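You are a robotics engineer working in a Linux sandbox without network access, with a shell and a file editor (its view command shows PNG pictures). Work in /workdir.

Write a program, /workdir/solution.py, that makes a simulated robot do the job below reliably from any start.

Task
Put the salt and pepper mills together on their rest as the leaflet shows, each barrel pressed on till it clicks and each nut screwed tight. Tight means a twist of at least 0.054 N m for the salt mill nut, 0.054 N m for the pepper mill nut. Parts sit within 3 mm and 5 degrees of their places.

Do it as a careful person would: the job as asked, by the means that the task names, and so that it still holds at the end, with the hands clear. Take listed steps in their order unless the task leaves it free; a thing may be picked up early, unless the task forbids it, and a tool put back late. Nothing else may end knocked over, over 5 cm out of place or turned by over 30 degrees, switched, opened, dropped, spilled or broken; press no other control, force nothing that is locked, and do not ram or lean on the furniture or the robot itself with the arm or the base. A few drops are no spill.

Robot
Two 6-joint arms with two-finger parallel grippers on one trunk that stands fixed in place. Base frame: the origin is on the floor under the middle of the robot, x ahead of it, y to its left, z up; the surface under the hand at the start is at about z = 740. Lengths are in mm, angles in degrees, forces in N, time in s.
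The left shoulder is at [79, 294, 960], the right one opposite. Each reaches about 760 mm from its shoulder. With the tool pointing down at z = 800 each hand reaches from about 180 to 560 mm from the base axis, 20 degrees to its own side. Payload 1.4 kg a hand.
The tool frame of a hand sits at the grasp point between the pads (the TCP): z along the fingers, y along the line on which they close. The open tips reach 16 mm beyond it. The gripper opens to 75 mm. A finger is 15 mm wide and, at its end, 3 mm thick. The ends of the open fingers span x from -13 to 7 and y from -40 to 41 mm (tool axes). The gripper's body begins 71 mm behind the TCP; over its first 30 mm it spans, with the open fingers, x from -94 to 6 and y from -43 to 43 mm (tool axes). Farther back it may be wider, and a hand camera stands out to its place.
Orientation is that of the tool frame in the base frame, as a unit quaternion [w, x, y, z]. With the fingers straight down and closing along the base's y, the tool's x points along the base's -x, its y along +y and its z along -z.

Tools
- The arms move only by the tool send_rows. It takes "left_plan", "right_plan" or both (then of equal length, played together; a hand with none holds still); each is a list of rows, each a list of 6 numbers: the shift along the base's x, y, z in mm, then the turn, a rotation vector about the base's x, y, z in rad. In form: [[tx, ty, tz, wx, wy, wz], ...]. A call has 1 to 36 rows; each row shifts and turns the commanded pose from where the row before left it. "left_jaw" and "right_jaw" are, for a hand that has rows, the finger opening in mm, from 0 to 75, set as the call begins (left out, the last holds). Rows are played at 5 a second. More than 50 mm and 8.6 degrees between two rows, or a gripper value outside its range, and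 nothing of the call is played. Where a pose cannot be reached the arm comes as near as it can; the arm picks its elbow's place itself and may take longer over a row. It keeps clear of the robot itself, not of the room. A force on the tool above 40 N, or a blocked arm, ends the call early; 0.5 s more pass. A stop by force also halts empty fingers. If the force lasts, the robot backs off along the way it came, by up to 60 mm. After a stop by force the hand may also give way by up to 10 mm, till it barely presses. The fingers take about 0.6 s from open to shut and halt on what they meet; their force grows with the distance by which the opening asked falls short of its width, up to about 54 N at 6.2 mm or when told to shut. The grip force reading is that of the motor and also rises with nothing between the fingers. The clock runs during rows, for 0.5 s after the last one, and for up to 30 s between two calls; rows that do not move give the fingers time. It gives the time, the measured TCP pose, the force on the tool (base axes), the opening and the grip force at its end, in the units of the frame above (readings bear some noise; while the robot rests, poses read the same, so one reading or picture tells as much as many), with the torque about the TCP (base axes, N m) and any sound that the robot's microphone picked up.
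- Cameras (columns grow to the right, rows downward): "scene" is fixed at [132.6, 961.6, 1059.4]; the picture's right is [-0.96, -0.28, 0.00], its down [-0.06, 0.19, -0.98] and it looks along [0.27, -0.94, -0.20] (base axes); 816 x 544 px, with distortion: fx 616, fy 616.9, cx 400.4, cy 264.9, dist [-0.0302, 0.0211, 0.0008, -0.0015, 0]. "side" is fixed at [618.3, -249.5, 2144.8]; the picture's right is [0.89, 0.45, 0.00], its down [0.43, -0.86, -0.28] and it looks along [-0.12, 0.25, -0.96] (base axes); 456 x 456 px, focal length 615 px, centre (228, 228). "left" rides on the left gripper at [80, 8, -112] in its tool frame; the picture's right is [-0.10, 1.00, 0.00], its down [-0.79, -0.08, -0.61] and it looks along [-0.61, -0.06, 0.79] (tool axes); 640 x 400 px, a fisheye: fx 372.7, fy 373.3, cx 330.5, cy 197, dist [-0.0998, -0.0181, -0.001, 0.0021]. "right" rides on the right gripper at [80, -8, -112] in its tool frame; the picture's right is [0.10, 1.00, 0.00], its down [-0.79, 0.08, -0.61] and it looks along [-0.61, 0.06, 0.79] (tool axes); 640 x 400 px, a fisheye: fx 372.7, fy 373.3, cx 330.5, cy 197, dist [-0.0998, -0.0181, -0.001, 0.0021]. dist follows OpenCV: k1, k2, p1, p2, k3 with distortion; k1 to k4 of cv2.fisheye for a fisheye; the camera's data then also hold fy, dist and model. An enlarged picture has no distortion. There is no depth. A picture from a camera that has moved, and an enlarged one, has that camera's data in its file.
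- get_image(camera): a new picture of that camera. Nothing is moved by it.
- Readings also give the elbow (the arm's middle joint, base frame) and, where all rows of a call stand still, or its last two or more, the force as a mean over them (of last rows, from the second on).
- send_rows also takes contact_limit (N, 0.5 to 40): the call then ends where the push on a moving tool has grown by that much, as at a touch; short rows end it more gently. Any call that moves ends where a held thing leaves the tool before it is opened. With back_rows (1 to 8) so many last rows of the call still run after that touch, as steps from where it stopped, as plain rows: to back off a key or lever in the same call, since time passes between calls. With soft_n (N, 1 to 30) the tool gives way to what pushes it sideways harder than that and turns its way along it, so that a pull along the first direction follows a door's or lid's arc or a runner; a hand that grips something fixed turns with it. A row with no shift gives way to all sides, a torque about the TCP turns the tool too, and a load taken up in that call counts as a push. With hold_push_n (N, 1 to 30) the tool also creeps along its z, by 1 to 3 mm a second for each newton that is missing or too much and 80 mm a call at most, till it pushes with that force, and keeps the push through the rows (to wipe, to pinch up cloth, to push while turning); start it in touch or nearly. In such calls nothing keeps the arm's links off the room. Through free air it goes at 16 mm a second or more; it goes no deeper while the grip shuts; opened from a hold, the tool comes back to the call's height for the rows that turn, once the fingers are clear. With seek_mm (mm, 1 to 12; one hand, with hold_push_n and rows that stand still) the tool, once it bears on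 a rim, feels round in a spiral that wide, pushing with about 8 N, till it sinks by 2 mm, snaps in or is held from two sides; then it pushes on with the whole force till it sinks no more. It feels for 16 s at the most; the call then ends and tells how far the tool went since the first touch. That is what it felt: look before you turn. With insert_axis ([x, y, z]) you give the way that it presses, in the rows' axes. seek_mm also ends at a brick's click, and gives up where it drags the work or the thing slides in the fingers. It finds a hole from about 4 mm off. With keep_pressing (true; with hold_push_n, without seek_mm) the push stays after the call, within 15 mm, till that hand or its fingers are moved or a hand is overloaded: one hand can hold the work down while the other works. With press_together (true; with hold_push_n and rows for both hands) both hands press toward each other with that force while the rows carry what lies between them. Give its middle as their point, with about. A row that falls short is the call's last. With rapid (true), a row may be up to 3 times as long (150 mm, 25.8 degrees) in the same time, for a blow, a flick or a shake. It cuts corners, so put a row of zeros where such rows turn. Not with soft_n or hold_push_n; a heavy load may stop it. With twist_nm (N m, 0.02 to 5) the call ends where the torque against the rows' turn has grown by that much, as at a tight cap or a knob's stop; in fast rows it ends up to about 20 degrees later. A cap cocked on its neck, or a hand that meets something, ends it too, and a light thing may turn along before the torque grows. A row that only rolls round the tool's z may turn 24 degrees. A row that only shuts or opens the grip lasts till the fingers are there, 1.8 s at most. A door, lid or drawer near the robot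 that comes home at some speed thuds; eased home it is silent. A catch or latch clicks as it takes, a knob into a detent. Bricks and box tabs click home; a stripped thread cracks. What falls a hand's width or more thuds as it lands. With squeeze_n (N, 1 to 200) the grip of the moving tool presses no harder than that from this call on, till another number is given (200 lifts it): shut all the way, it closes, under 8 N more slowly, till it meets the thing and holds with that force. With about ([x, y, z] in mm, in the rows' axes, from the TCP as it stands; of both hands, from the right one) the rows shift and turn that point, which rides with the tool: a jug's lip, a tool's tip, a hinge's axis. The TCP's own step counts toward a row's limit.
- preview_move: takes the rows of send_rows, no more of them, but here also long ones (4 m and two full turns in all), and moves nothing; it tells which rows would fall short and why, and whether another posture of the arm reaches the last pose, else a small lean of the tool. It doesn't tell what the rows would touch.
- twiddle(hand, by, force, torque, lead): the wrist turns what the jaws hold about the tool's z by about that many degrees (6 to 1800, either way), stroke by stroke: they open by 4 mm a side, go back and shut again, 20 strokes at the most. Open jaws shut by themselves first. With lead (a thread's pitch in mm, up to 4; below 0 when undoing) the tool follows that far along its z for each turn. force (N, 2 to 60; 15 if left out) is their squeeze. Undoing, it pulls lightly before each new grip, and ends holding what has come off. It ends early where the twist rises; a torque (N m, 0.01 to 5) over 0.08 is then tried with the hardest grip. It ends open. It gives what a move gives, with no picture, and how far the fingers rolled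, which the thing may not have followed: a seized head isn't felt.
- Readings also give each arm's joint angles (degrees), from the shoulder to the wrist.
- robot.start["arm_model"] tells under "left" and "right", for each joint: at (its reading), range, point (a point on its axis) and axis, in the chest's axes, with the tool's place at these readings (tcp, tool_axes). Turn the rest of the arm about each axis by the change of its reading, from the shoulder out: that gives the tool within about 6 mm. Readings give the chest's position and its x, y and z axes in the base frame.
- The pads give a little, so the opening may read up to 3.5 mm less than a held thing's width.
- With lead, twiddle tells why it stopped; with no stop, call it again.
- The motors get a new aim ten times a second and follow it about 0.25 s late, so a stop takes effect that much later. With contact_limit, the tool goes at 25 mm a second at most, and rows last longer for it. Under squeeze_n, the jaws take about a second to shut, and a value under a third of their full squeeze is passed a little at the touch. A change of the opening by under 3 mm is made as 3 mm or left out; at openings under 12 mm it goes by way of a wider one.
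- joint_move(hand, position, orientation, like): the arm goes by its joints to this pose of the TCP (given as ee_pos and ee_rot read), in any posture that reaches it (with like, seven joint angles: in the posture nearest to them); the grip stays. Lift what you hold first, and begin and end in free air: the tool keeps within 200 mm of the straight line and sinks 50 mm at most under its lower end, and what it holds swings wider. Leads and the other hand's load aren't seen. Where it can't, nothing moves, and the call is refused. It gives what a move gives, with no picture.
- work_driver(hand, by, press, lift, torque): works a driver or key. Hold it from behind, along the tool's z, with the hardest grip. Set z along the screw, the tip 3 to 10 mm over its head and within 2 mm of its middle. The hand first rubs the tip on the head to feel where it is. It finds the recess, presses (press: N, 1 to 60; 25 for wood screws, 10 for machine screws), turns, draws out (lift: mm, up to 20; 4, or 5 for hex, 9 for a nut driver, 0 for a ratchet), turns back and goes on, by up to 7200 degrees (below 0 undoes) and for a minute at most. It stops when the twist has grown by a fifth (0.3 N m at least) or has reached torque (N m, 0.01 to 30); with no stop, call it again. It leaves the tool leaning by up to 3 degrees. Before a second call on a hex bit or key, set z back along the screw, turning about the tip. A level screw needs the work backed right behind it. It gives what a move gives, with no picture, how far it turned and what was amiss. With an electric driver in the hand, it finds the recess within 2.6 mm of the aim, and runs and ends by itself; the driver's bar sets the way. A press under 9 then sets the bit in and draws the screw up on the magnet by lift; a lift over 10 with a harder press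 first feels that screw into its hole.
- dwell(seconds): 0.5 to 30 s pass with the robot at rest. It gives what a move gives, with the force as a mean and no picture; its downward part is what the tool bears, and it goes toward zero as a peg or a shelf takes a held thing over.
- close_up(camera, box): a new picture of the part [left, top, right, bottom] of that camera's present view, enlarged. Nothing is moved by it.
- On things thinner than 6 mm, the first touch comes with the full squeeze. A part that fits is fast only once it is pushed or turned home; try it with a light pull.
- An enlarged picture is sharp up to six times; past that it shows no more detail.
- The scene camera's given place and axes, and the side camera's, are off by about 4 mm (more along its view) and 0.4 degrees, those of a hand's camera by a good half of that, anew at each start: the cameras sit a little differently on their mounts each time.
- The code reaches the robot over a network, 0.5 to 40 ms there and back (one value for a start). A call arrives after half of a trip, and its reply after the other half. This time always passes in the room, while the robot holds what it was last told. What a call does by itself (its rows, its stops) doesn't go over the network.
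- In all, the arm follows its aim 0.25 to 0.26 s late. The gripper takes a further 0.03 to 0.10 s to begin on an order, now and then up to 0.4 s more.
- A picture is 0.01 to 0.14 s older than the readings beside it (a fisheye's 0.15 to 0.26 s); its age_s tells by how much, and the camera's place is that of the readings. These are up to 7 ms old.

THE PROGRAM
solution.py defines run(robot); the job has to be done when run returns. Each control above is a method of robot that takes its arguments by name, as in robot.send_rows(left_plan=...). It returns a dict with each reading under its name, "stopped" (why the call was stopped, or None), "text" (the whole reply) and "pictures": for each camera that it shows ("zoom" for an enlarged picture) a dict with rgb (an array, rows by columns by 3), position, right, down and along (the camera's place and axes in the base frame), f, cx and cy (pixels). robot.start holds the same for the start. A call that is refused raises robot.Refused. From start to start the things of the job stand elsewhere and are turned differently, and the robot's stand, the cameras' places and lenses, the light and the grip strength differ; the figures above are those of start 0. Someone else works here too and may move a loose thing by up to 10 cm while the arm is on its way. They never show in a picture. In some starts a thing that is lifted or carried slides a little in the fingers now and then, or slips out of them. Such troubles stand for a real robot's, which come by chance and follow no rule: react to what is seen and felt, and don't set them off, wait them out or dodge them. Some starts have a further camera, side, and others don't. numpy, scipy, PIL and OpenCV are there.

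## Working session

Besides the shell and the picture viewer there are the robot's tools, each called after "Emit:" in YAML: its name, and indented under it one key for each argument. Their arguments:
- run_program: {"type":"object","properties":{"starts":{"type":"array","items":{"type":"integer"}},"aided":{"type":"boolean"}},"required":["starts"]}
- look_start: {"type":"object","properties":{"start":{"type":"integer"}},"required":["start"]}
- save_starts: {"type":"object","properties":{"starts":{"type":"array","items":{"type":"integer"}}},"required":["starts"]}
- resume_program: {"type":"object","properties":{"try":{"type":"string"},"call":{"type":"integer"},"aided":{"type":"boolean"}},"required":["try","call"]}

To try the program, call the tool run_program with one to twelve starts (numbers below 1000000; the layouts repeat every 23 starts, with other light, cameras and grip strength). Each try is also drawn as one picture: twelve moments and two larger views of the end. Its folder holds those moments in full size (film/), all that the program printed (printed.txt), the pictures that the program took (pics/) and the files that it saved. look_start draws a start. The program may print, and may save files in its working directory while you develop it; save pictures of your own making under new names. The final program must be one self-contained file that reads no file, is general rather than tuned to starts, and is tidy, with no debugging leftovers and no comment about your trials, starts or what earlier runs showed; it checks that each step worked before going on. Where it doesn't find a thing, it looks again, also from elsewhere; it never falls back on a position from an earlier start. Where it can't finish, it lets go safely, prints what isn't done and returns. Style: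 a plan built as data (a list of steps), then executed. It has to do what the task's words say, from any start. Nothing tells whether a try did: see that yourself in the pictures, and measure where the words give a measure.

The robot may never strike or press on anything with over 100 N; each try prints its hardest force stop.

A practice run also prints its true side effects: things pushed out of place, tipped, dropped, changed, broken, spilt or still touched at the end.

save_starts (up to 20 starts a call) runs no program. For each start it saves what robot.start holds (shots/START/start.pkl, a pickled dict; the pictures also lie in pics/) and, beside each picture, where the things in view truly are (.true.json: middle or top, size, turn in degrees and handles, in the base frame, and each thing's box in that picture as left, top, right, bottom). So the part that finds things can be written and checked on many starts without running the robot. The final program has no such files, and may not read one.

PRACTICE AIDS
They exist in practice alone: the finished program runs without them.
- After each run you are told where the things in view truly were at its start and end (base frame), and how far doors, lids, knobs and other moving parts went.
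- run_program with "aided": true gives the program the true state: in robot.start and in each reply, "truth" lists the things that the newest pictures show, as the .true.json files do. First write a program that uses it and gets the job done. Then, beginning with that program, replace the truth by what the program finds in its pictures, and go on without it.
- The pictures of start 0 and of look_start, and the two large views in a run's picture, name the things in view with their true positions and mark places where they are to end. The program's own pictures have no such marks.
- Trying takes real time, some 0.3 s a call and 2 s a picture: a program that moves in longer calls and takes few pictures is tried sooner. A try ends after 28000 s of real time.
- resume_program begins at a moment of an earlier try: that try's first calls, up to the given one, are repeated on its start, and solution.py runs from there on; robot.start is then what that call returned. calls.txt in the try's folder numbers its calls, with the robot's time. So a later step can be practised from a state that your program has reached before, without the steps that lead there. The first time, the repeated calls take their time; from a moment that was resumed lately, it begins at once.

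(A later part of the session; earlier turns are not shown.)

```bash
cd /workdir && cat m/c_vision.py m/d_belief.py
```

```text
from b_shapes import *


# ---------------------------------------------------------------- pictures and model fitting

FINGER_HULLS = [Hull([(x, y, z) for x, z, thick in outline for y in (0, thick)]) for outline in (
    ((5.5, 15, 2.8), (-6.5, 14, 2.8), (6.5, -14, 7), (-27, -14, 5)),
    ((6.5, -14, 7), (-27, -14, 5), (6, -55, 24), (6, -71, 24), (-70, -58, 20), (-70, -71, 24)))]
PALM_HULL = Hull(box_corners((-94, -45, -101), (6, 45, -70)))
Fit = namedtuple('Fit', 'pose support points surprise information pull')


def hand_hides(eye, points, opening, grow):
    """Which points the hand hides from the eye, all in tool axes."""
    hidden = PALM_HULL.hides(eye, points, grow)
    for mirror, hull in itertools.product(([1, 1, 1], [1, -1, 1]), FINGER_HULLS):
        hidden |= hull.hides(eye * mirror - [0, opening / 2, 0], points * mirror - [0, opening / 2, 0], grow)
    return hidden


def thinned(edges, count):
    return pick_edges(edges, np.linspace(0, len(edges.points) - 1, count).astype(int))


def sample(image, pixels):
    flat = pixels.reshape(-1, 2).astype(np.float32)
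    grid = np.resize(flat, (len(flat) // 1024 + 1, 1024, 2))
    values = cv2.remap(image, grid, None, cv2.INTER_LINEAR, borderMode=cv2.BORDER_REPLICATE)
    return values.reshape(-1, image.shape[2])[:len(flat)].reshape(pixels.shape[:-1] + (-1,))


class View:
    """An enlarged picture, with its edges as a field of doubled angles at several scales."""

    def __init__(self, picture):
        self.rgb = picture['rgb']
        self.f, self.centre = picture['f'], np.array([picture['cx'], picture['cy']]) - 0.5
        self.size = np.array(self.rgb.shape[1::-1])
        self.image = cv2.GaussianBlur((self.rgb.astype(np.float32) / 255 + 0.01) ** 0.7, (0, 0), 0.8)
        gx, gy = (cv2.Sobel(self.image, -1, *order, scale=1 / 8) for order in ((1, 0), (0, 1)))
        doubled = np.dstack([(gx * gx - gy * gy).sum(2), 2 * (gx * gy).sum(2)])
        power = np.hypot(doubled[..., 0], doubled[..., 1])
        self.floor = max(0.009, 3.5 * np.sqrt(np.percentile(power[::4, ::4], 35)))
        self.contrast = np.sqrt(power)
        crest = cv2.Canny((gx * 8000).astype(np.int16), (gy * 8000).astype(np.int16), 16, 16, L2gradient=True) > 0
        self.fields = {'crest': doubled * (crest / (power + self.floor ** 2))[..., None].astype(np.float32)}

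    def field(self, level):
        if level not in self.fields:
            pooled = cv2.resize(self.fields['crest'], None, fx=0.5 ** level, fy=0.5 ** level, interpolation=cv2.INTER_AREA)
            pooled = cv2.GaussianBlur(pooled, (0, 0), 0.9) * np.float32(2.4 * 2 ** level)
            self.fields[level] = pooled / np.maximum(np.hypot(pooled[..., :1], pooled[..., 1:]), 1)
        return self.fields[level]

    def project(self, points):
        return points[..., :2] / np.maximum(points[..., 2:], 1) * self.f + self.centre

    def rays(self, pixels):
        return np.concatenate([(pixels - self.centre) / self.f, np.ones(pixels.shape[:-1] + (1,))], -1)

    def holds(self, pixels, margin=4):
        return ((pixels > margin) & (pixels < self.size - 1 - margin)).all(-1)

    def agreement(self, edges, level):
        """How well the picture bears out each edge sample (camera axes), from 0 to 1, and its pixel."""
        P, T = edges
        pixels = self.project(P)
        tx, ty = T[..., 0] * P[..., 2] - P[..., 0] * T[..., 2], T[..., 1] * P[..., 2] - P[..., 1] * T[..., 2]
        seen = sample(self.field(level), (pixels + 0.5) * 0.5 ** level - 0.5)
        along = np.maximum((seen[..., 0] * (ty * ty - tx * tx) - seen[..., 1] * 2 * tx * ty) / (tx * tx + ty * ty + 1e-9), 0)
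        return along ** 2 / (np.hypot(seen[..., 0], seen[..., 1]) + 1e-3), pixels

    def relief(self, edges):
        """How much a short piece round each edge sample stands out, from 0 to 1, and its stroke in the picture."""
        piece = self.project(edges.points[..., None, :] + edges.tangents[..., None, :] * np.linspace(-0.9, 0.9, 4)[:, None])
        stroke = piece[..., -1, :] - piece[..., 0, :]
        a, b = (sample(self.image, piece + unit(stroke)[..., None, ::-1] * [side, -side]).mean(-2) for side in (1.3, -1.3))
        contrast = np.linalg.norm(a - b, axis=-1) / (np.linalg.norm(a + b, axis=-1) / 2 + 0.3)
        return contrast / (contrast + 0.08), stroke

    def match(self, edges, reach):
        """The nearest edge across each sample: its weight, its offset in pixels, and the sample's plane."""
        P, T = edges
        pixels, plane = self.project(P), unit(np.cross(T, P))
        normal = unit(plane[:, :2])
        tangent = normal[:, ::-1] * [1, -1]
        offsets = np.arange(-int(reach) - 3, int(reach) + 4)
        strip = sample(self.image, pixels[:, None, None] + offsets[:, None, None] * normal[:, None, None]
                       + np.array([-1.5, 0, 1.5])[:, None] * tangent[:, None, None])
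        across = ((strip[:, 2:] - strip[:, :-2]).mean(2) ** 2).sum(-1) / 4
        along = ((strip[:, 1:-1, 2] - strip[:, 1:-1, 0]) ** 2).sum(-1) / 9
        quality = across / (across + self.floor ** 2 + 6 * along)
        slope = np.sqrt(across)
        peak = (slope[:, 1:-1] >= slope[:, :-2]) & (slope[:, 1:-1] > slope[:, 2:])
        merit = peak * quality[:, 1:-1] * slope[:, 1:-1] ** 0.3 * np.exp(-0.5 * (offsets[2:-2] / (0.6 * reach)) ** 2)
        i, j = np.arange(len(P)), merit.argmax(1)
        a, b, c = slope[i, j], slope[i, j + 1], slope[i, j + 2]
        offset = offsets[j + 2] + np.clip(0.5 * (a - c) / np.minimum(a - 2 * b + c, -1e-9), -0.5, 0.5)
        return (merit[i, j] > 0) * quality[i, j + 1] * self.holds(pixels), offset, plane


def normal_motion(view, T, edges, plane):
    """Pixels that each edge sample (in the thing's axes) moves across itself for a twist of the thing."""
    pixels_a_mm = view.f / carry(T, edges.points)[:, 2] / np.linalg.norm(plane[:, :2], axis=1)
    own = plane @ T[:3, :3]
    return np.c_[own, np.cross(edges.points, own)] * pixels_a_mm[:, None]


def twisted(T, twists):
    out = shift(*twists[:, :3].T)
    out[:, :3, :3] = Rotation.from_rotvec(twists[:, 3:]).as_matrix()
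    return T @ out


def best_apart(places, scores, gap, count):
    """Indices of the best scores whose places keep at least the gap between them."""
    chosen, free = [], np.ones(len(scores), bool)
    while free.any() and len(chosen) < count:
        chosen.append(np.where(free, scores, -np.inf).argmax())
        free &= np.abs(places - places[chosen[-1]]).max(1) > gap
    return chosen


def search(view, T, root, edges):
    """Likely poses within a Gaussian prior about T; the columns of root are its axes."""
    seen = moved_edges(T, edges)
    motion = normal_motion(view, T, edges, unit(np.cross(seen.tangents, seen.points))) @ root
    _, spread, axes = np.linalg.svd(motion / np.sqrt(len(motion)), full_matrices=False)
    spread, basis = np.maximum(spread, 1e-3), root @ axes.T
    level = 1
    while level < 5 and np.prod(2 * np.floor(3.5 * spread / 2 ** level) + 1) > 4000:
        level += 1
    places, reach = np.zeros((1, 6)), 3.5 * spread
    for level in range(level, 0, -1):
        steps = np.minimum(np.floor(reach / 2 ** level), 20)
        places = (places[:, None] + grid(*(np.arange(-n, n + 1) * 2 ** level for n in steps))).reshape(-1, 6)
        odds = ((places / spread) ** 2).sum(1)
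        places, odds = places[odds < 20], odds[odds < 20]
        agreement, pixels = view.agreement(moved_edges(twisted(T, places / spread @ basis.T), thinned(edges, 100)), level)
        scores = (agreement * view.holds(pixels)).mean(1) - 0.008 * odds
        places = places[best_apart(places, scores, 1.5 * 2 ** level, 5 if level > 1 else 3)]
        reach = np.minimum(3.5 * spread, 2 ** (level - 1))
    return twisted(T, places / spread @ basis.T)


def refine(view, T, prior, root, edges_at):
    """Gauss-Newton on the edges from the pose T, held to the Gaussian prior."""
    for step, reach in enumerate((4, 4, 3, 2.5, 2, 2)):
        if step in (0, 3):
            edges = edges_at(T)
        if len(edges.points) < 12:
            return None
        weight, offset, plane = view.match(moved_edges(T, edges), reach)
        motion = normal_motion(view, T, edges, plane)
        support = (weight / (1 + (offset / 1.2) ** 4)).mean()
        weight = weight / (1 + (2.5 * offset / reach) ** 2) ** 2 / 0.7 ** 2
        information = motion.T @ (motion * weight[:, None])
        off = to_twist(inverse(prior) @ T)
        pull = motion.T @ (weight * offset) + information @ off
        sigmas = np.linalg.solve(root.T @ information @ root + np.eye(6), root.T @ pull)
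        T = prior @ from_twist(root @ sigmas)
    return Fit(T, support, edges.points, sigmas @ sigmas, information, pull)


def fit(view, prior, covariance, edges_at):
    """The best pose of a thing in camera axes, given a prior and its visible edges for any pose."""
    values, vectors = np.linalg.eigh(covariance)
    root = vectors * np.sqrt(np.maximum(values, 1e-12))
    edges = edges_at(prior)
    if len(edges.points) < 12:
        return None
    fits = [refine(view, T, prior, root, edges_at) for T in search(view, prior, root, edges)]
    return max(filter(None, fits), key=lambda found: found.support - 0.008 * found.surprise, default=None)


class Template:
    """A shape's edges from every direction, to try many poses at once."""

    def __init__(self, shape):
        self.shape = shape
        angles = np.arange(0, 181, 5) * DEG if shape.round else [0.0]
        views = [thinned(shape.edges(shape.centre + 400 * np.array([np.sin(a), 0, np.cos(a)])), 120) for a in angles]
        self.edges = Edges(*(np.array(field, np.float32) for field in zip(*views)))

    def scores(self, view, open_view, poses, level, every):
        """The mean agreement for each pose in camera axes; what the picture cannot show counts a little."""
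        which = np.zeros(len(poses), int)
        if self.shape.round:
            eye = unit(inverse(poses)[:, :3, 3] - self.shape.centre)
            which = np.round(np.arccos(eye[:, 2]) / (5 * DEG)).astype(int)
            poses = poses @ spin(2, np.arctan2(eye[:, 1], eye[:, 0]))
        edges = Edges(*(field[:, every // 2::every][which] for field in self.edges))
        agreement, pixels = view.agreement(moved_edges(poses.astype(np.float32), edges), level)
        cells = np.clip(pixels / 8, 0, np.array(open_view.shape[::-1]) - 1).astype(int)
        return np.where(view.holds(pixels) & open_view[cells[..., 1], cells[..., 0]], agreement, 0.15).mean(1)


def detect(view, camera, open_view, template, resting, spots, floor, count):
    """The best (score, pose) for a shape that lies on the table as resting says.

    spots(step) gives the places to try and floor(places) their heights; open_view marks the 8 px cells that show the table.
    """
    shape, from_base = template.shape, inverse(camera)
    size = np.ptp(shape.corners, axis=0)
    period = shape.period if not shape.round else 2 * np.pi * (abs(resting[2, 2]) < 0.5)
    anywhere = spots(20)
    if not len(anywhere):
        return []
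    pixels_a_mm = view.f / np.percentile(carry(from_base, np.c_[anywhere, np.full(len(anywhere), TABLE)])[:, 2], 30)
    level = int(np.clip(np.log2(pixels_a_mm * np.sort(size)[1] / 6), 1, 4))
    step = 1.2 * 2 ** level / pixels_a_mm
    turns = max(1, round(period * size.max() / 2.5 / step))
    turn_step = period / turns
    places = spots(step)
    places = np.c_[np.repeat(places, turns, 0), np.tile(np.arange(turns) * turn_step, len(places))]

    def poses(at):
        return shift(at[:, 0], at[:, 1], floor(at)) @ spin(2, at[:, 2]) @ resting

    def rate(at, level, every):
        return np.concatenate([template.scores(view, open_view, from_base @ poses(part), level, every)
                               for part in np.array_split(at, len(at) // 8000 + 1)])

    if not len(places):
        return []
    places = places[np.argsort(-rate(places, level, 6))[:1500]]
    places = places[best_apart(places / [step, step, turn_step + 1e-9], rate(places, level, 2), 1.5, 6 * count)]
    around = grid([-1, 0, 1], [-1, 0, 1], [-1, 0, 1] if period else [0])
    for _ in range(level + 1):
        step, turn_step, level = step / 2, turn_step / 2, max(level - 1, 1)
        trials = places[:, None] + around * [step, step, turn_step]
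        scores = rate(trials.reshape(-1, 3), level, 1).reshape(len(places), -1)
        places, scores = trials[np.arange(len(places)), scores.argmax(1)], scores.max(1)
    return [(scores[i], poses(places)[i]) for i in best_apart(places[:, :2], scores, size.min() / 2, count)]
from c_vision import *


# ---------------------------------------------------------------- what is believed about arms and things

def spread(x, y, z, roll_deg, pitch_deg, yaw_deg):
    """The covariance of a twist with these standard deviations."""
    return np.diag(np.square([x, y, z, roll_deg * DEG, pitch_deg * DEG, yaw_deg * DEG]))


def turned(T, covariance):
    """A twist's covariance, taken from the frame T to the frame that T is given in."""
    return adjoint(T) @ covariance @ adjoint(T).T


class Belief:
    """A Kalman filter over the errors of the arms, the cameras and the things' poses."""

    def __init__(self):
        self.covariance = np.zeros((0, 0))
        self.members = []

    def enrol(self, member, covariance):
        first = len(self.covariance)
        self.covariance = block_diag(self.covariance, covariance)
        self.members.append(member)
        return slice(first, len(self.covariance))

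    def rows(self, columns):
        return np.eye(len(self.covariance))[columns]

    def replace(self, columns, rows, noise=0.0):
        """The errors in these columns become rows @ (all errors), plus noise."""
        self.covariance[columns] = rows @ self.covariance
        self.covariance[:, columns] = self.covariance @ rows.T
        self.covariance[columns, columns] += noise

    def update(self, H, information, pull):
        """Takes in a measurement of H @ (all errors), given in information form."""
        PH = self.covariance @ H.T
        gain = PH @ np.linalg.inv(np.eye(len(H)) + information @ H @ PH)
        P = self.covariance - gain @ information @ PH.T
        self.covariance = (P + P.T) / 2
        change = gain @ pull
        for member in self.members:
            member.correct(change[member.columns])


class Frame:
    """A pose on a parent frame (None is the room), known up to a small twist in its own axes."""

    def __init__(self, belief, parent, local, covariance):
        self.belief, self.parent, self.local = belief, parent, local
        self.columns = belief.enrol(self, covariance)

    @property
    def pose(self):
        return self.parent.pose @ self.local if self.parent else self.local

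    def sensitivity(self):
        """The twist of this frame that each of the filter's errors causes."""
        own = self.belief.rows(self.columns)
        return own + adjoint(inverse(self.local)) @ self.parent.sensitivity() if self.parent else own

    def seen_from(self, other):
        """The pose in the other frame, and its sensitivity."""
        if other is None:
            return self.pose, self.sensitivity()
        T = inverse(other.pose) @ self.pose
        return T, self.sensitivity() - adjoint(inverse(T)) @ other.sensitivity()

    def correct(self, twist):
        self.local = self.local @ from_twist(twist)

    def reset(self, parent, local, covariance):
        self.parent, self.local = parent, local
        self.belief.replace(self.columns, 0 * self.belief.rows(self.columns), covariance)

    def hang_on(self, parent):
        self.local, rows = self.seen_from(parent)
        self.parent = parent
        self.belief.replace(self.columns, rows)

    def loosen(self, covariance):
        self.belief.covariance[self.columns, self.columns] += covariance

    def confine(self, other, point, axis, value, deviation):
        """Takes in that a point of this frame has the given coordinate in the other frame."""
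        T, rows = self.seen_from(other)
        along = T[axis, :3]
        miss = value - along @ point - T[axis, 3]
        self.belief.update(np.r_[along, np.cross(point, along)][None] @ rows, np.eye(1) / deviation ** 2, [miss / deviation ** 2])


class Hand:
    """Where a hand truly is, given its joint readings.

    The errors are a twist of the arm's stand and, for each joint, an offset, a flex for each N m of load,
    a play, and a drift that takes up the remainder and changes as the arm moves.
    """
    parent = None
    USUAL = np.array([[0, 0, -3, 0, -0.4, 0], [0] * 6, [0, 0.03, 0.05, 0.45, 1, 0.5], [0.13, 0, 0, 0, 0, 0], [0] * 6])
    UNSURE = np.array([[9, 6, 4, 0.5, 0.5, 0.6], [0.3, 0.5, 0.5, 1.7, 1.7, 2.5], [0.01, 0.04, 0.05, 0.3, 0.4, 0.5],
                       [0.05, 0.02, 0.02, 0.03, 0.05, 0.05], [0.07, 0.04, 0.05, 0.12, 0.12, 0.15]])
    UNITS = np.where(np.arange(30).reshape(5, 6) < 3, 1, DEG)

    def __init__(self, belief, side, q):
        self.belief, self.side, self.q = belief, side, q
        self.errors, self.slack = self.USUAL * self.UNITS, np.zeros(6)
        self.columns = belief.enrol(self, np.diag((self.UNSURE * self.UNITS).ravel() ** 2))
        self.pose = self.at(q)

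    def correct(self, change):
        self.errors = self.errors + change.reshape(5, 6)
        self.pose = self.at(self.q)

    def stand(self):
        pivot = shift(*shoulder(self.side))
        return pivot @ from_twist(self.errors[0]) @ inverse(pivot)

    def causes(self, q):
        return np.array([np.ones(6), gravity_torques(self.side, q), -self.slack, np.ones(6)])

    def bend(self, q):
        return (self.errors[1:] * self.causes(q)).sum(0)

    def at(self, q):
        return self.stand() @ forward(self.side, q + self.bend(q))

    def readings_for(self, T):
        """The joint readings at which the hand truly has each pose, and the room that they leave."""
        true, room = joints_for(self.side, inverse(self.stand()) @ T)
        q = true - self.bend(true if true.ndim == 1 else self.q)
        return q, np.minimum(room, np.minimum(q - JOINT_LOW, JOINT_HIGH - q).min(-1))

    def sensitivity(self):
        twists = joint_twists(self.side, self.q + self.bend(self.q))
        blocks = [adjoint(shift(*shoulder(self.side)))] + [twists * cause for cause in self.causes(self.q)]
        return adjoint(inverse(self.pose) @ self.stand()) @ np.hstack(blocks) @ self.belief.rows(self.columns)

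    def follow(self, path):
        """Takes in that the joints went along this path."""
        start = self.q
        for q in path:
            self.slack, self.q = np.clip(self.slack + (q - self.q) / (0.13 * DEG), -1, 1), q
        kept = np.exp(-0.01 - np.linalg.norm(self.q - start) / (25 * DEG))
        self.errors[4] *= kept
        drift = slice(self.columns.stop - 6, self.columns.stop)
        self.belief.replace(drift, kept * self.belief.rows(drift), (1 - kept ** 2) * np.diag((self.UNSURE[4] * DEG) ** 2))
        self.pose = self.at(self.q)


def camera_mount(side):
    m = SIDES[side]
    return shift(79.5, -7.9 * m, -112.5) @ spin(2, -0.1 * m) @ spin(1, -37.7 * DEG) @ spin(2, np.pi / 2)


def joint_readings(side, reply):
    """The joint angles, sharpened by the pose that is read beside them."""
    q = np.delete(reply[f'{side}_joint angles'], 2) * DEG
    rotation = Rotation.from_quat(np.roll(reply[f'{side}_ee_rot'], -1)).as_matrix()
    miss = step_between(forward(side, q), pose(reply[f'{side}_ee_pos'], rotation))
    weights = np.repeat([1 / 0.12, 1 / 0.0008], 3)
    system = np.r_[jacobian(side, q) * weights[:, None], np.eye(6) / 0.0006]
    return q + np.linalg.lstsq(system, np.r_[miss * weights, np.zeros(6)], rcond=None)[0]


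def step_between(A, B):
    """The shift and the turn from A to B, in base axes."""
    return np.r_[B[:3, 3] - A[:3, 3], Rotation.from_matrix(B[:3, :3] @ A[:3, :3].T).as_rotvec()]


def model_error(T, points):
    """How far a fit to these edge samples can be off because the shape is not exact."""
    centre = points.mean(0)
    size = max(4.0, np.sqrt(((points - centre) ** 2).sum(1).mean()))
    depth = (inverse(T)[:3, 3] - centre) * 0.08 / size
    return turned(shift(*centre), block_diag(0.1 ** 2 * np.eye(3) + np.outer(depth, depth), (0.15 / size) ** 2 * np.eye(3)))
```

```bash
cd /workdir && cat m/f_scene.py
```

```text
from e_arm import *


# ---------------------------------------------------------------- the things on the table

TEMPLATES = {kind: Template(shape) for kind, shape in SHAPES.items() if kind != 'fingers'}
TABLE_CELLS = grid(np.arange(180, 840, 10.0), np.arange(-640, 641, 10.0), [TABLE])
KEY_STEP = 0.5 * DEG
COUNTS = {'holder': 1, **{kind: 2 for kind in PARTS}}
USUAL_RESTINGS = [(kind, SHAPES[kind].restings[kind == 'barrel']) for kind in COUNTS if kind != 'shaft']
LIKELY = {'rest': 0.6, 'holder': 0.62, 'barrel': 0.5}
WARMTH = {'shaft': 3, 'ring': 4}
Sighting = namedtuple('Sighting', 'kind pose support evidence')


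def lying(T, shift_mm, turn_deg):
    """The covariance, in its own axes, of a thing that rests on the table in about this pose."""
    level = inverse(T) @ shift(*T[:3, 3])
    turn_deg *= 1 if tilt(T) > 0.1 else 0.5
    return turned(level, spread(shift_mm, shift_mm, 0.2, 0.15, 0.15, turn_deg))


class Thing(Frame):
    """A thing with its pose. Its doubt is how it may have been displaced since it was last seen."""

    def __init__(self, belief):
        super().__init__(belief, None, np.eye(4), np.zeros((6, 6)))
        self.tones = []

    def become(self, kind, parent, local, covariance, doubt):
        self.kind, self.shape, self.doubt = kind, SHAPES[kind], doubt
        self.reset(parent, local, covariance)
        self.supports = []
        self.forget_key()

    def forget_key(self):
        self.votes, self.key_felt = np.zeros(round((self.shape.key_period or KEY_STEP) / KEY_STEP)), False

    @property
    def key(self):
        """The angle of its slots, lugs or square in its own axes."""
        return self.votes.argmax() * KEY_STEP

    def feel_key(self, direction):
        """Takes in that a flat of the thing faces in this direction."""
        x, y, _ = direction @ self.pose[:3, :3]
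        self.votes = 1.0 * (np.arange(len(self.votes)) == round(np.arctan2(y, x) / KEY_STEP) % len(self.votes))
        self.key_felt = True

    @property
    def tone(self):
        tones, weights = np.transpose([(0, 1e-6), *self.tones])
        return np.average(tones, weights=weights)

    @property
    def keyed_pose(self):
        return self.pose @ spin(2, self.key)

    @property
    def centre(self):
        return carry(self.pose, self.shape.centre[None])[0]

    @property
    def corners(self):
        return carry(self.pose, self.shape.corners)

    def edges(self, T):
        return self.shape.edges(inverse(T)[:3, 3], self.key if self.votes.any() else None)


class Scene:
    """All things found so far, and the looking that finds and follows them."""

    def __init__(self, belief, arms):
        self.belief, self.arms = belief, arms
        self.things, self.lost, self.decoys, self.spare = [], [], [], Thing(self.belief)
        self.busy, self.sorting = np.full(len(TABLE_CELLS), np.inf), True

    def of_kind(self, kind):
        return [thing for thing in self.things if thing.kind == kind]

    def add(self, kind, parent, local, covariance, doubt):
        """A thing of this kind has been found: one that was lost, or else a new one."""
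        thing = next((thing for thing in self.lost if thing.kind == kind), None) or Thing(self.belief)
        if thing in self.lost:
            self.lost.remove(thing)
        thing.become(kind, parent, local, covariance, doubt)
        self.things.append(thing)
        return thing

    def lose(self, thing):
        """The thing is no longer where it was last seen."""
        thing.hang_on(None)
        self.things.remove(thing)
        self.lost.append(thing)

    def unhidden(self, arm, view, thing):
        """A function that keeps those of a thing's edges that neither a hand nor another thing hides."""
        to_camera = inverse(arm.camera.pose)
        hands = [(other, inverse(to_camera @ other.hand.pose)) for other in self.arms if thing.kind != 'fingers'
                 and (other is arm or np.linalg.norm(other.hand.pose[:3, 3] - thing.centre) < 200)]
        sight = unit(thing.centre - arm.camera.pose[:3, 3])
        others = [(other.shape, inverse(to_camera @ other.pose)) for other in self.things if other is not thing
                  and np.linalg.norm(np.cross(other.centre - thing.centre, sight))
                  < np.linalg.norm(other.shape.corners[-1] - other.shape.centre) + np.linalg.norm(thing.shape.corners[-1] - thing.shape.centre)]

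        def keep(T, edges):
            seen = carry(T, edges.points)
            shown = view.holds(view.project(seen))
            for other, back in hands:
                shown &= ~hand_hides(back[:3, 3], carry(back, seen), other.opening, 0.7 if other is arm else 1.2)
            for shape, back in others:
                if shown.any():
                    shown[shown] = ~shape.hides(back[:3, 3], carry(back, seen[shown]))
            return pick_edges(edges, shown)

        return keep

    def measure(self, arm, view, thing, doubt=0.0, least_shown=0.0):
        """The fit of a thing in the view, or None if too little of it shows."""
        T, H = thing.seen_from(arm.camera)
        if not view.holds(view.project(carry(T, thing.shape.skin))).any():
            return None
        keep, whole = self.unhidden(arm, view, thing), thing.edges(T)
        points = keep(T, whole).points
        if len(points) < max(25, least_shown * len(whole.points)):
            return None
        covariance = H @ self.belief.covariance @ H.T + model_error(T, points) + doubt
        return fit(view, T, covariance, lambda T: keep(T, thing.edges(T)))

    def observe(self, arm, view, thing, least_shown=0.15, doubt=1):
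        """Takes in what the view shows of a thing: True if it is there, False if not, None if it cannot tell.

        doubt scales how far from its believed pose the thing is also looked for.
        """
        found = self.measure(arm, view, thing, 0.0, least_shown)
        if found is None:
            return None
        displaced = self.measure(arm, view, thing, doubt ** 2 * thing.doubt) if doubt else None
        moved = displaced is not None and displaced.support > found.support + (0.07 if found.surprise < 20 else -0.03)
        found = displaced if moved else found
        thing.supports.append(found.support)
        note('observe', arm, view, thing, found, moved)
        if found.support < (0.33 + 0.05 * doubt if moved else 0.28):
            return False
        if moved:
            thing.loosen(doubt ** 2 * thing.doubt)
        softened = np.linalg.inv(np.eye(6) + found.information @ model_error(found.pose, found.points))
        self.belief.update(thing.seen_from(arm.camera)[1], softened @ found.information, softened @ found.pull)
        if thing.shape.round and self.sorting and found.support > 0.4:
            self.read_tone(arm, view, thing)
        if thing.shape.key_period and not thing.key_felt:
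            self.read_key(arm, view, thing, found.pose)
        return True

    def read_key(self, arm, view, thing, T):
        """Votes on the angle of a thing's key. An edge counts as much as a turn would move it across itself."""
        keep, eye, votes = self.unhidden(arm, view, thing), inverse(T)[:3, 3], np.zeros(len(thing.votes))
        near, pixels_a_mm = T @ spin(2, np.arange(-6, 6) * KEY_STEP), view.f / T[2, 3]
        for k in range(6, len(votes), 12):
            edges = keep(T, thing.shape.key_edges(eye, k * KEY_STEP))
            if len(edges.points):
                relief, stroke = view.relief(moved_edges(near, edges))
                way = unit(view.project(carry(near @ spin(2, 0.01), edges.points)) - view.project(carry(near, edges.points)))
                weight = np.linalg.norm(stroke, axis=-1) / pixels_a_mm * (1 - (way * unit(stroke)).sum(-1) ** 2)
                votes[k - 6:k + 6] = (relief * weight).sum(1) / (weight.sum(1) + 10)
        votes = gaussian_filter1d(votes, 1.2, mode='wrap') - gaussian_filter1d(votes, 16, mode='wrap')
        thing.votes = 0.7 * thing.votes + np.maximum(votes, 0) * min(1, pixels_a_mm / 6) ** 2
        note('key', view, thing, T, 100 * votes)

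    def read_tone(self, arm, view, thing):
        """Notes how pale the thing's wall is beside what it stands on, which is high for the salt mill's parts.

        Its ceramic burrs are warmer in hue than the steel ones, its other parts cooler than wood and brass.
        """
        T = inverse(arm.camera.pose) @ thing.pose
        wall, facing = thing.shape.wall(inverse(T)[:3, 3])
        shown = self.unhidden(arm, view, thing)(T, wall).points
        floor = carry(thing.parent.pose, thing.parent.shape.corners)[:, 2].max() if thing.parent else TABLE
        radius = np.linalg.norm((carry(thing.pose, thing.shape.skin) - thing.centre)[:, :2], axis=1).max()
        around = carry(inverse(arm.camera.pose), arc((*thing.centre[:2], floor), radius + 11, 2.0).points)
        around = around[view.holds(view.project(around))]
        if len(shown) > 20 and len(around) > 20:
            red, green, blue = np.transpose([np.median(sample(view.image, view.project(X)), axis=0) for X in (carry(T, shown), around)])
            own, beside = np.log(green) + WARMTH.get(thing.kind, -6) * (red - blue) / (red + blue)
            thing.tones.append((own - beside, facing ** 2 * len(shown) / len(wall.points) * min(view.f / T[2, 3], 4)))

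    def look(self, arm, *things, frame=None, doubt=1):
        """Takes a close picture of the things and takes it in; tells for each whether it is there."""
        view = arm.picture(np.concatenate([thing.corners for thing in things]) if frame is None else frame)
        for rest in set(self.of_kind('rest')) - set(things):
            self.observe(arm, view, rest, doubt=min(doubt, 1))
        return [self.observe(arm, view, thing, doubt=doubt) for thing in things]

    def see_fingers(self, arm):
        """Places the camera on its hand by where it sees the open fingers."""
        self.spare.become('fingers', arm.hand, np.eye(4), spread(0.1, 0.1, 0.1, 0.05, 0.05, 0.05), 0.0)
        return self.observe(arm, arm.picture(self.spare.corners), self.spare)

    def sightings(self, arm, view, restings, near=None):
        """What the view seems to show besides the known things, best first."""
        camera, mount, found = arm.camera.pose, arm.camera.local, []
        cells = grid(*(np.arange(4.0, size, 8) for size in view.size[::-1]))[:, ::-1]
        open_view = ~hand_hides(mount[:3, 3], carry(mount, 300 * view.rays(cells)), arm.opening, 3).reshape(view.size[1] // 8, -1)
        low, high = (TABLE_CELLS[0], TABLE_CELLS[-1]) if near is None else (near - 30, near + 30)

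        def spots(step):
            places = grid(np.arange(low[0], high[0], step), np.arange(low[1], high[1], step), [TABLE + 10])
            seen = carry(inverse(camera), places)
            pixels = view.project(seen)
            shown = view.holds(pixels, 10) & (seen[:, 2] < 600)
            columns, rows = (pixels[shown] // 8).astype(int).T
            return places[shown][open_view[rows, columns], :2]

        for kind, resting in restings:
            for score, T in detect(view, camera, open_view, TEMPLATES[kind], resting, spots, self.floor, 5 if near is None else 2):
                self.spare.become(kind, None, T, lying(T, 1.5, 2), 0.0)
                if score > 0.33 and not self.explained(self.spare.centre, camera[:3, 3]):
                    good = self.measure(arm, view, self.spare, 0.0, 0.65)
                    if good and good.support > 0.36:
                        length = np.sqrt(len(good.points) * getattr(self.spare.shape, 'step', 2.0))
                        found.append(Sighting(kind, camera @ good.pose, good.support, (good.support - 0.25) * length))
        return sorted(found, key=lambda sighting: -sighting.evidence)

    def explained(self, point, eye):
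        """Whether a known thing is at the point or in front of it."""
        ray = point + unit(eye - point) * np.arange(0, 200, 4.0)[:, None]
        return any(thing.shape.distance(carry(inverse(thing.pose), ray)).min() < 2 for thing in self.things + self.decoys)

    def scan(self, arm, restings, least=0.0):
        """Looks from where the arm is for things that lie in one of these ways, and adds those that fit at least so well."""
        view, kinds = arm.picture(), {kind for kind, _ in restings}
        rivals = restings + [usual for usual in USUAL_RESTINGS if usual[0] not in kinds and 'rest' not in kinds]
        for thing in sorted(self.things, key=lambda thing: -len(thing.shape.skin)):
            self.observe(arm, view, thing, 0.6, doubt=int(not thing.shape.round))
        self.map_table(arm, view)
        tried = []
        for hint in self.sightings(arm, view, restings):
            shape = SHAPES[hint.kind]
            centre = carry(hint.pose, shape.centre[None])[0]
            if hint.support < LIKELY.get(hint.kind, 0.42) or self.explained(centre, arm.camera.pose[:3, 3]) \
                    or any(np.linalg.norm(centre - other) < 15 for other in tried):
                continue
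            tried.append(centre)
            close = arm.picture(carry(hint.pose, shape.corners))
            best = self.sightings(arm, close, rivals, centre)
            note('inspect', hint, best, close)
            if best and best[0].kind in kinds and best[0].support > max(least, LIKELY.get(best[0].kind, 0.42)):
                T = self.laid(best[0].kind, best[0].pose)
                thing = self.add(best[0].kind, None, T, lying(T, 6, 3), lying(T, 8, 6))
                self.observe(arm, close, thing)
                if thing.kind == 'holder':
                    self.find_shafts(arm, thing)
                if least:
                    return

    def floor(self, places):
        """The height of what a thing at each place would lie on: the table or, if it has fallen there, the rest or the holder."""
        heights = np.full(len(places), TABLE)
        for block in [] if self.sorting else self.of_kind('rest') + self.of_kind('holder'):
            inside = block.shape.distance(carry(inverse(block.pose), np.c_[places[:, :2], np.full(len(places), TABLE + 5)])) < 0
            heights[inside] = TABLE + block.shape.corners[-1, 2]
        return heights

    def laid(self, kind, T):
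        """The pose nearest to T in which a thing of this kind lies at rest."""
        shape = SHAPES[kind]
        resting = min(shape.restings, key=lambda R: abs(tilt(R) - tilt(T)))
        centre = carry(T, shape.centre[None])[0]
        bearing = np.arctan2(T[1, 2], T[0, 2]) if abs(resting[2, 2]) < 0.999 else heading(T @ inverse(resting))
        level = shift(*centre[:2], self.floor(centre[None])[0]) @ spin(2, bearing) @ resting
        return level @ spin(2, heading(inverse(level) @ T))

    def find_shafts(self, arm, holder):
        """Looks into both sockets of the holder."""
        self.things = [thing for thing in self.things if thing.parent is not holder]
        for x in (-32, 32):
            shaft = self.add('shaft', holder, shift(x, 0, 13), spread(0.5, 0.5, 0.3, 1, 1, 0), spread(1, 1, 1, 2, 2, 0))
            self.observe(arm, arm.picture(shaft.corners), shaft)
        for shaft in sorted(self.of_kind('shaft'), key=lambda shaft: np.inf if shaft.parent is not holder else sum(shaft.supports))[:-2]:
            self.things.remove(shaft)

    def map_table(self, arm, view):
        """Keeps, for each cell of the table, the least contrast that any view showed round it."""
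        seen, mount = carry(inverse(arm.camera.pose), TABLE_CELLS), arm.camera.local
        pixels = view.project(seen)
        shown = view.holds(pixels, 12) & (seen[:, 2] < 600) & ~hand_hides(mount[:3, 3], carry(mount, seen), arm.opening, 6)
        contrast = cv2.dilate(cv2.blur(view.contrast, (3, 3)), np.ones((21, 21), np.uint8))
        columns, rows = pixels[shown].astype(int).T
        self.busy[shown] = np.minimum(self.busy[shown], contrast[rows, columns])
```

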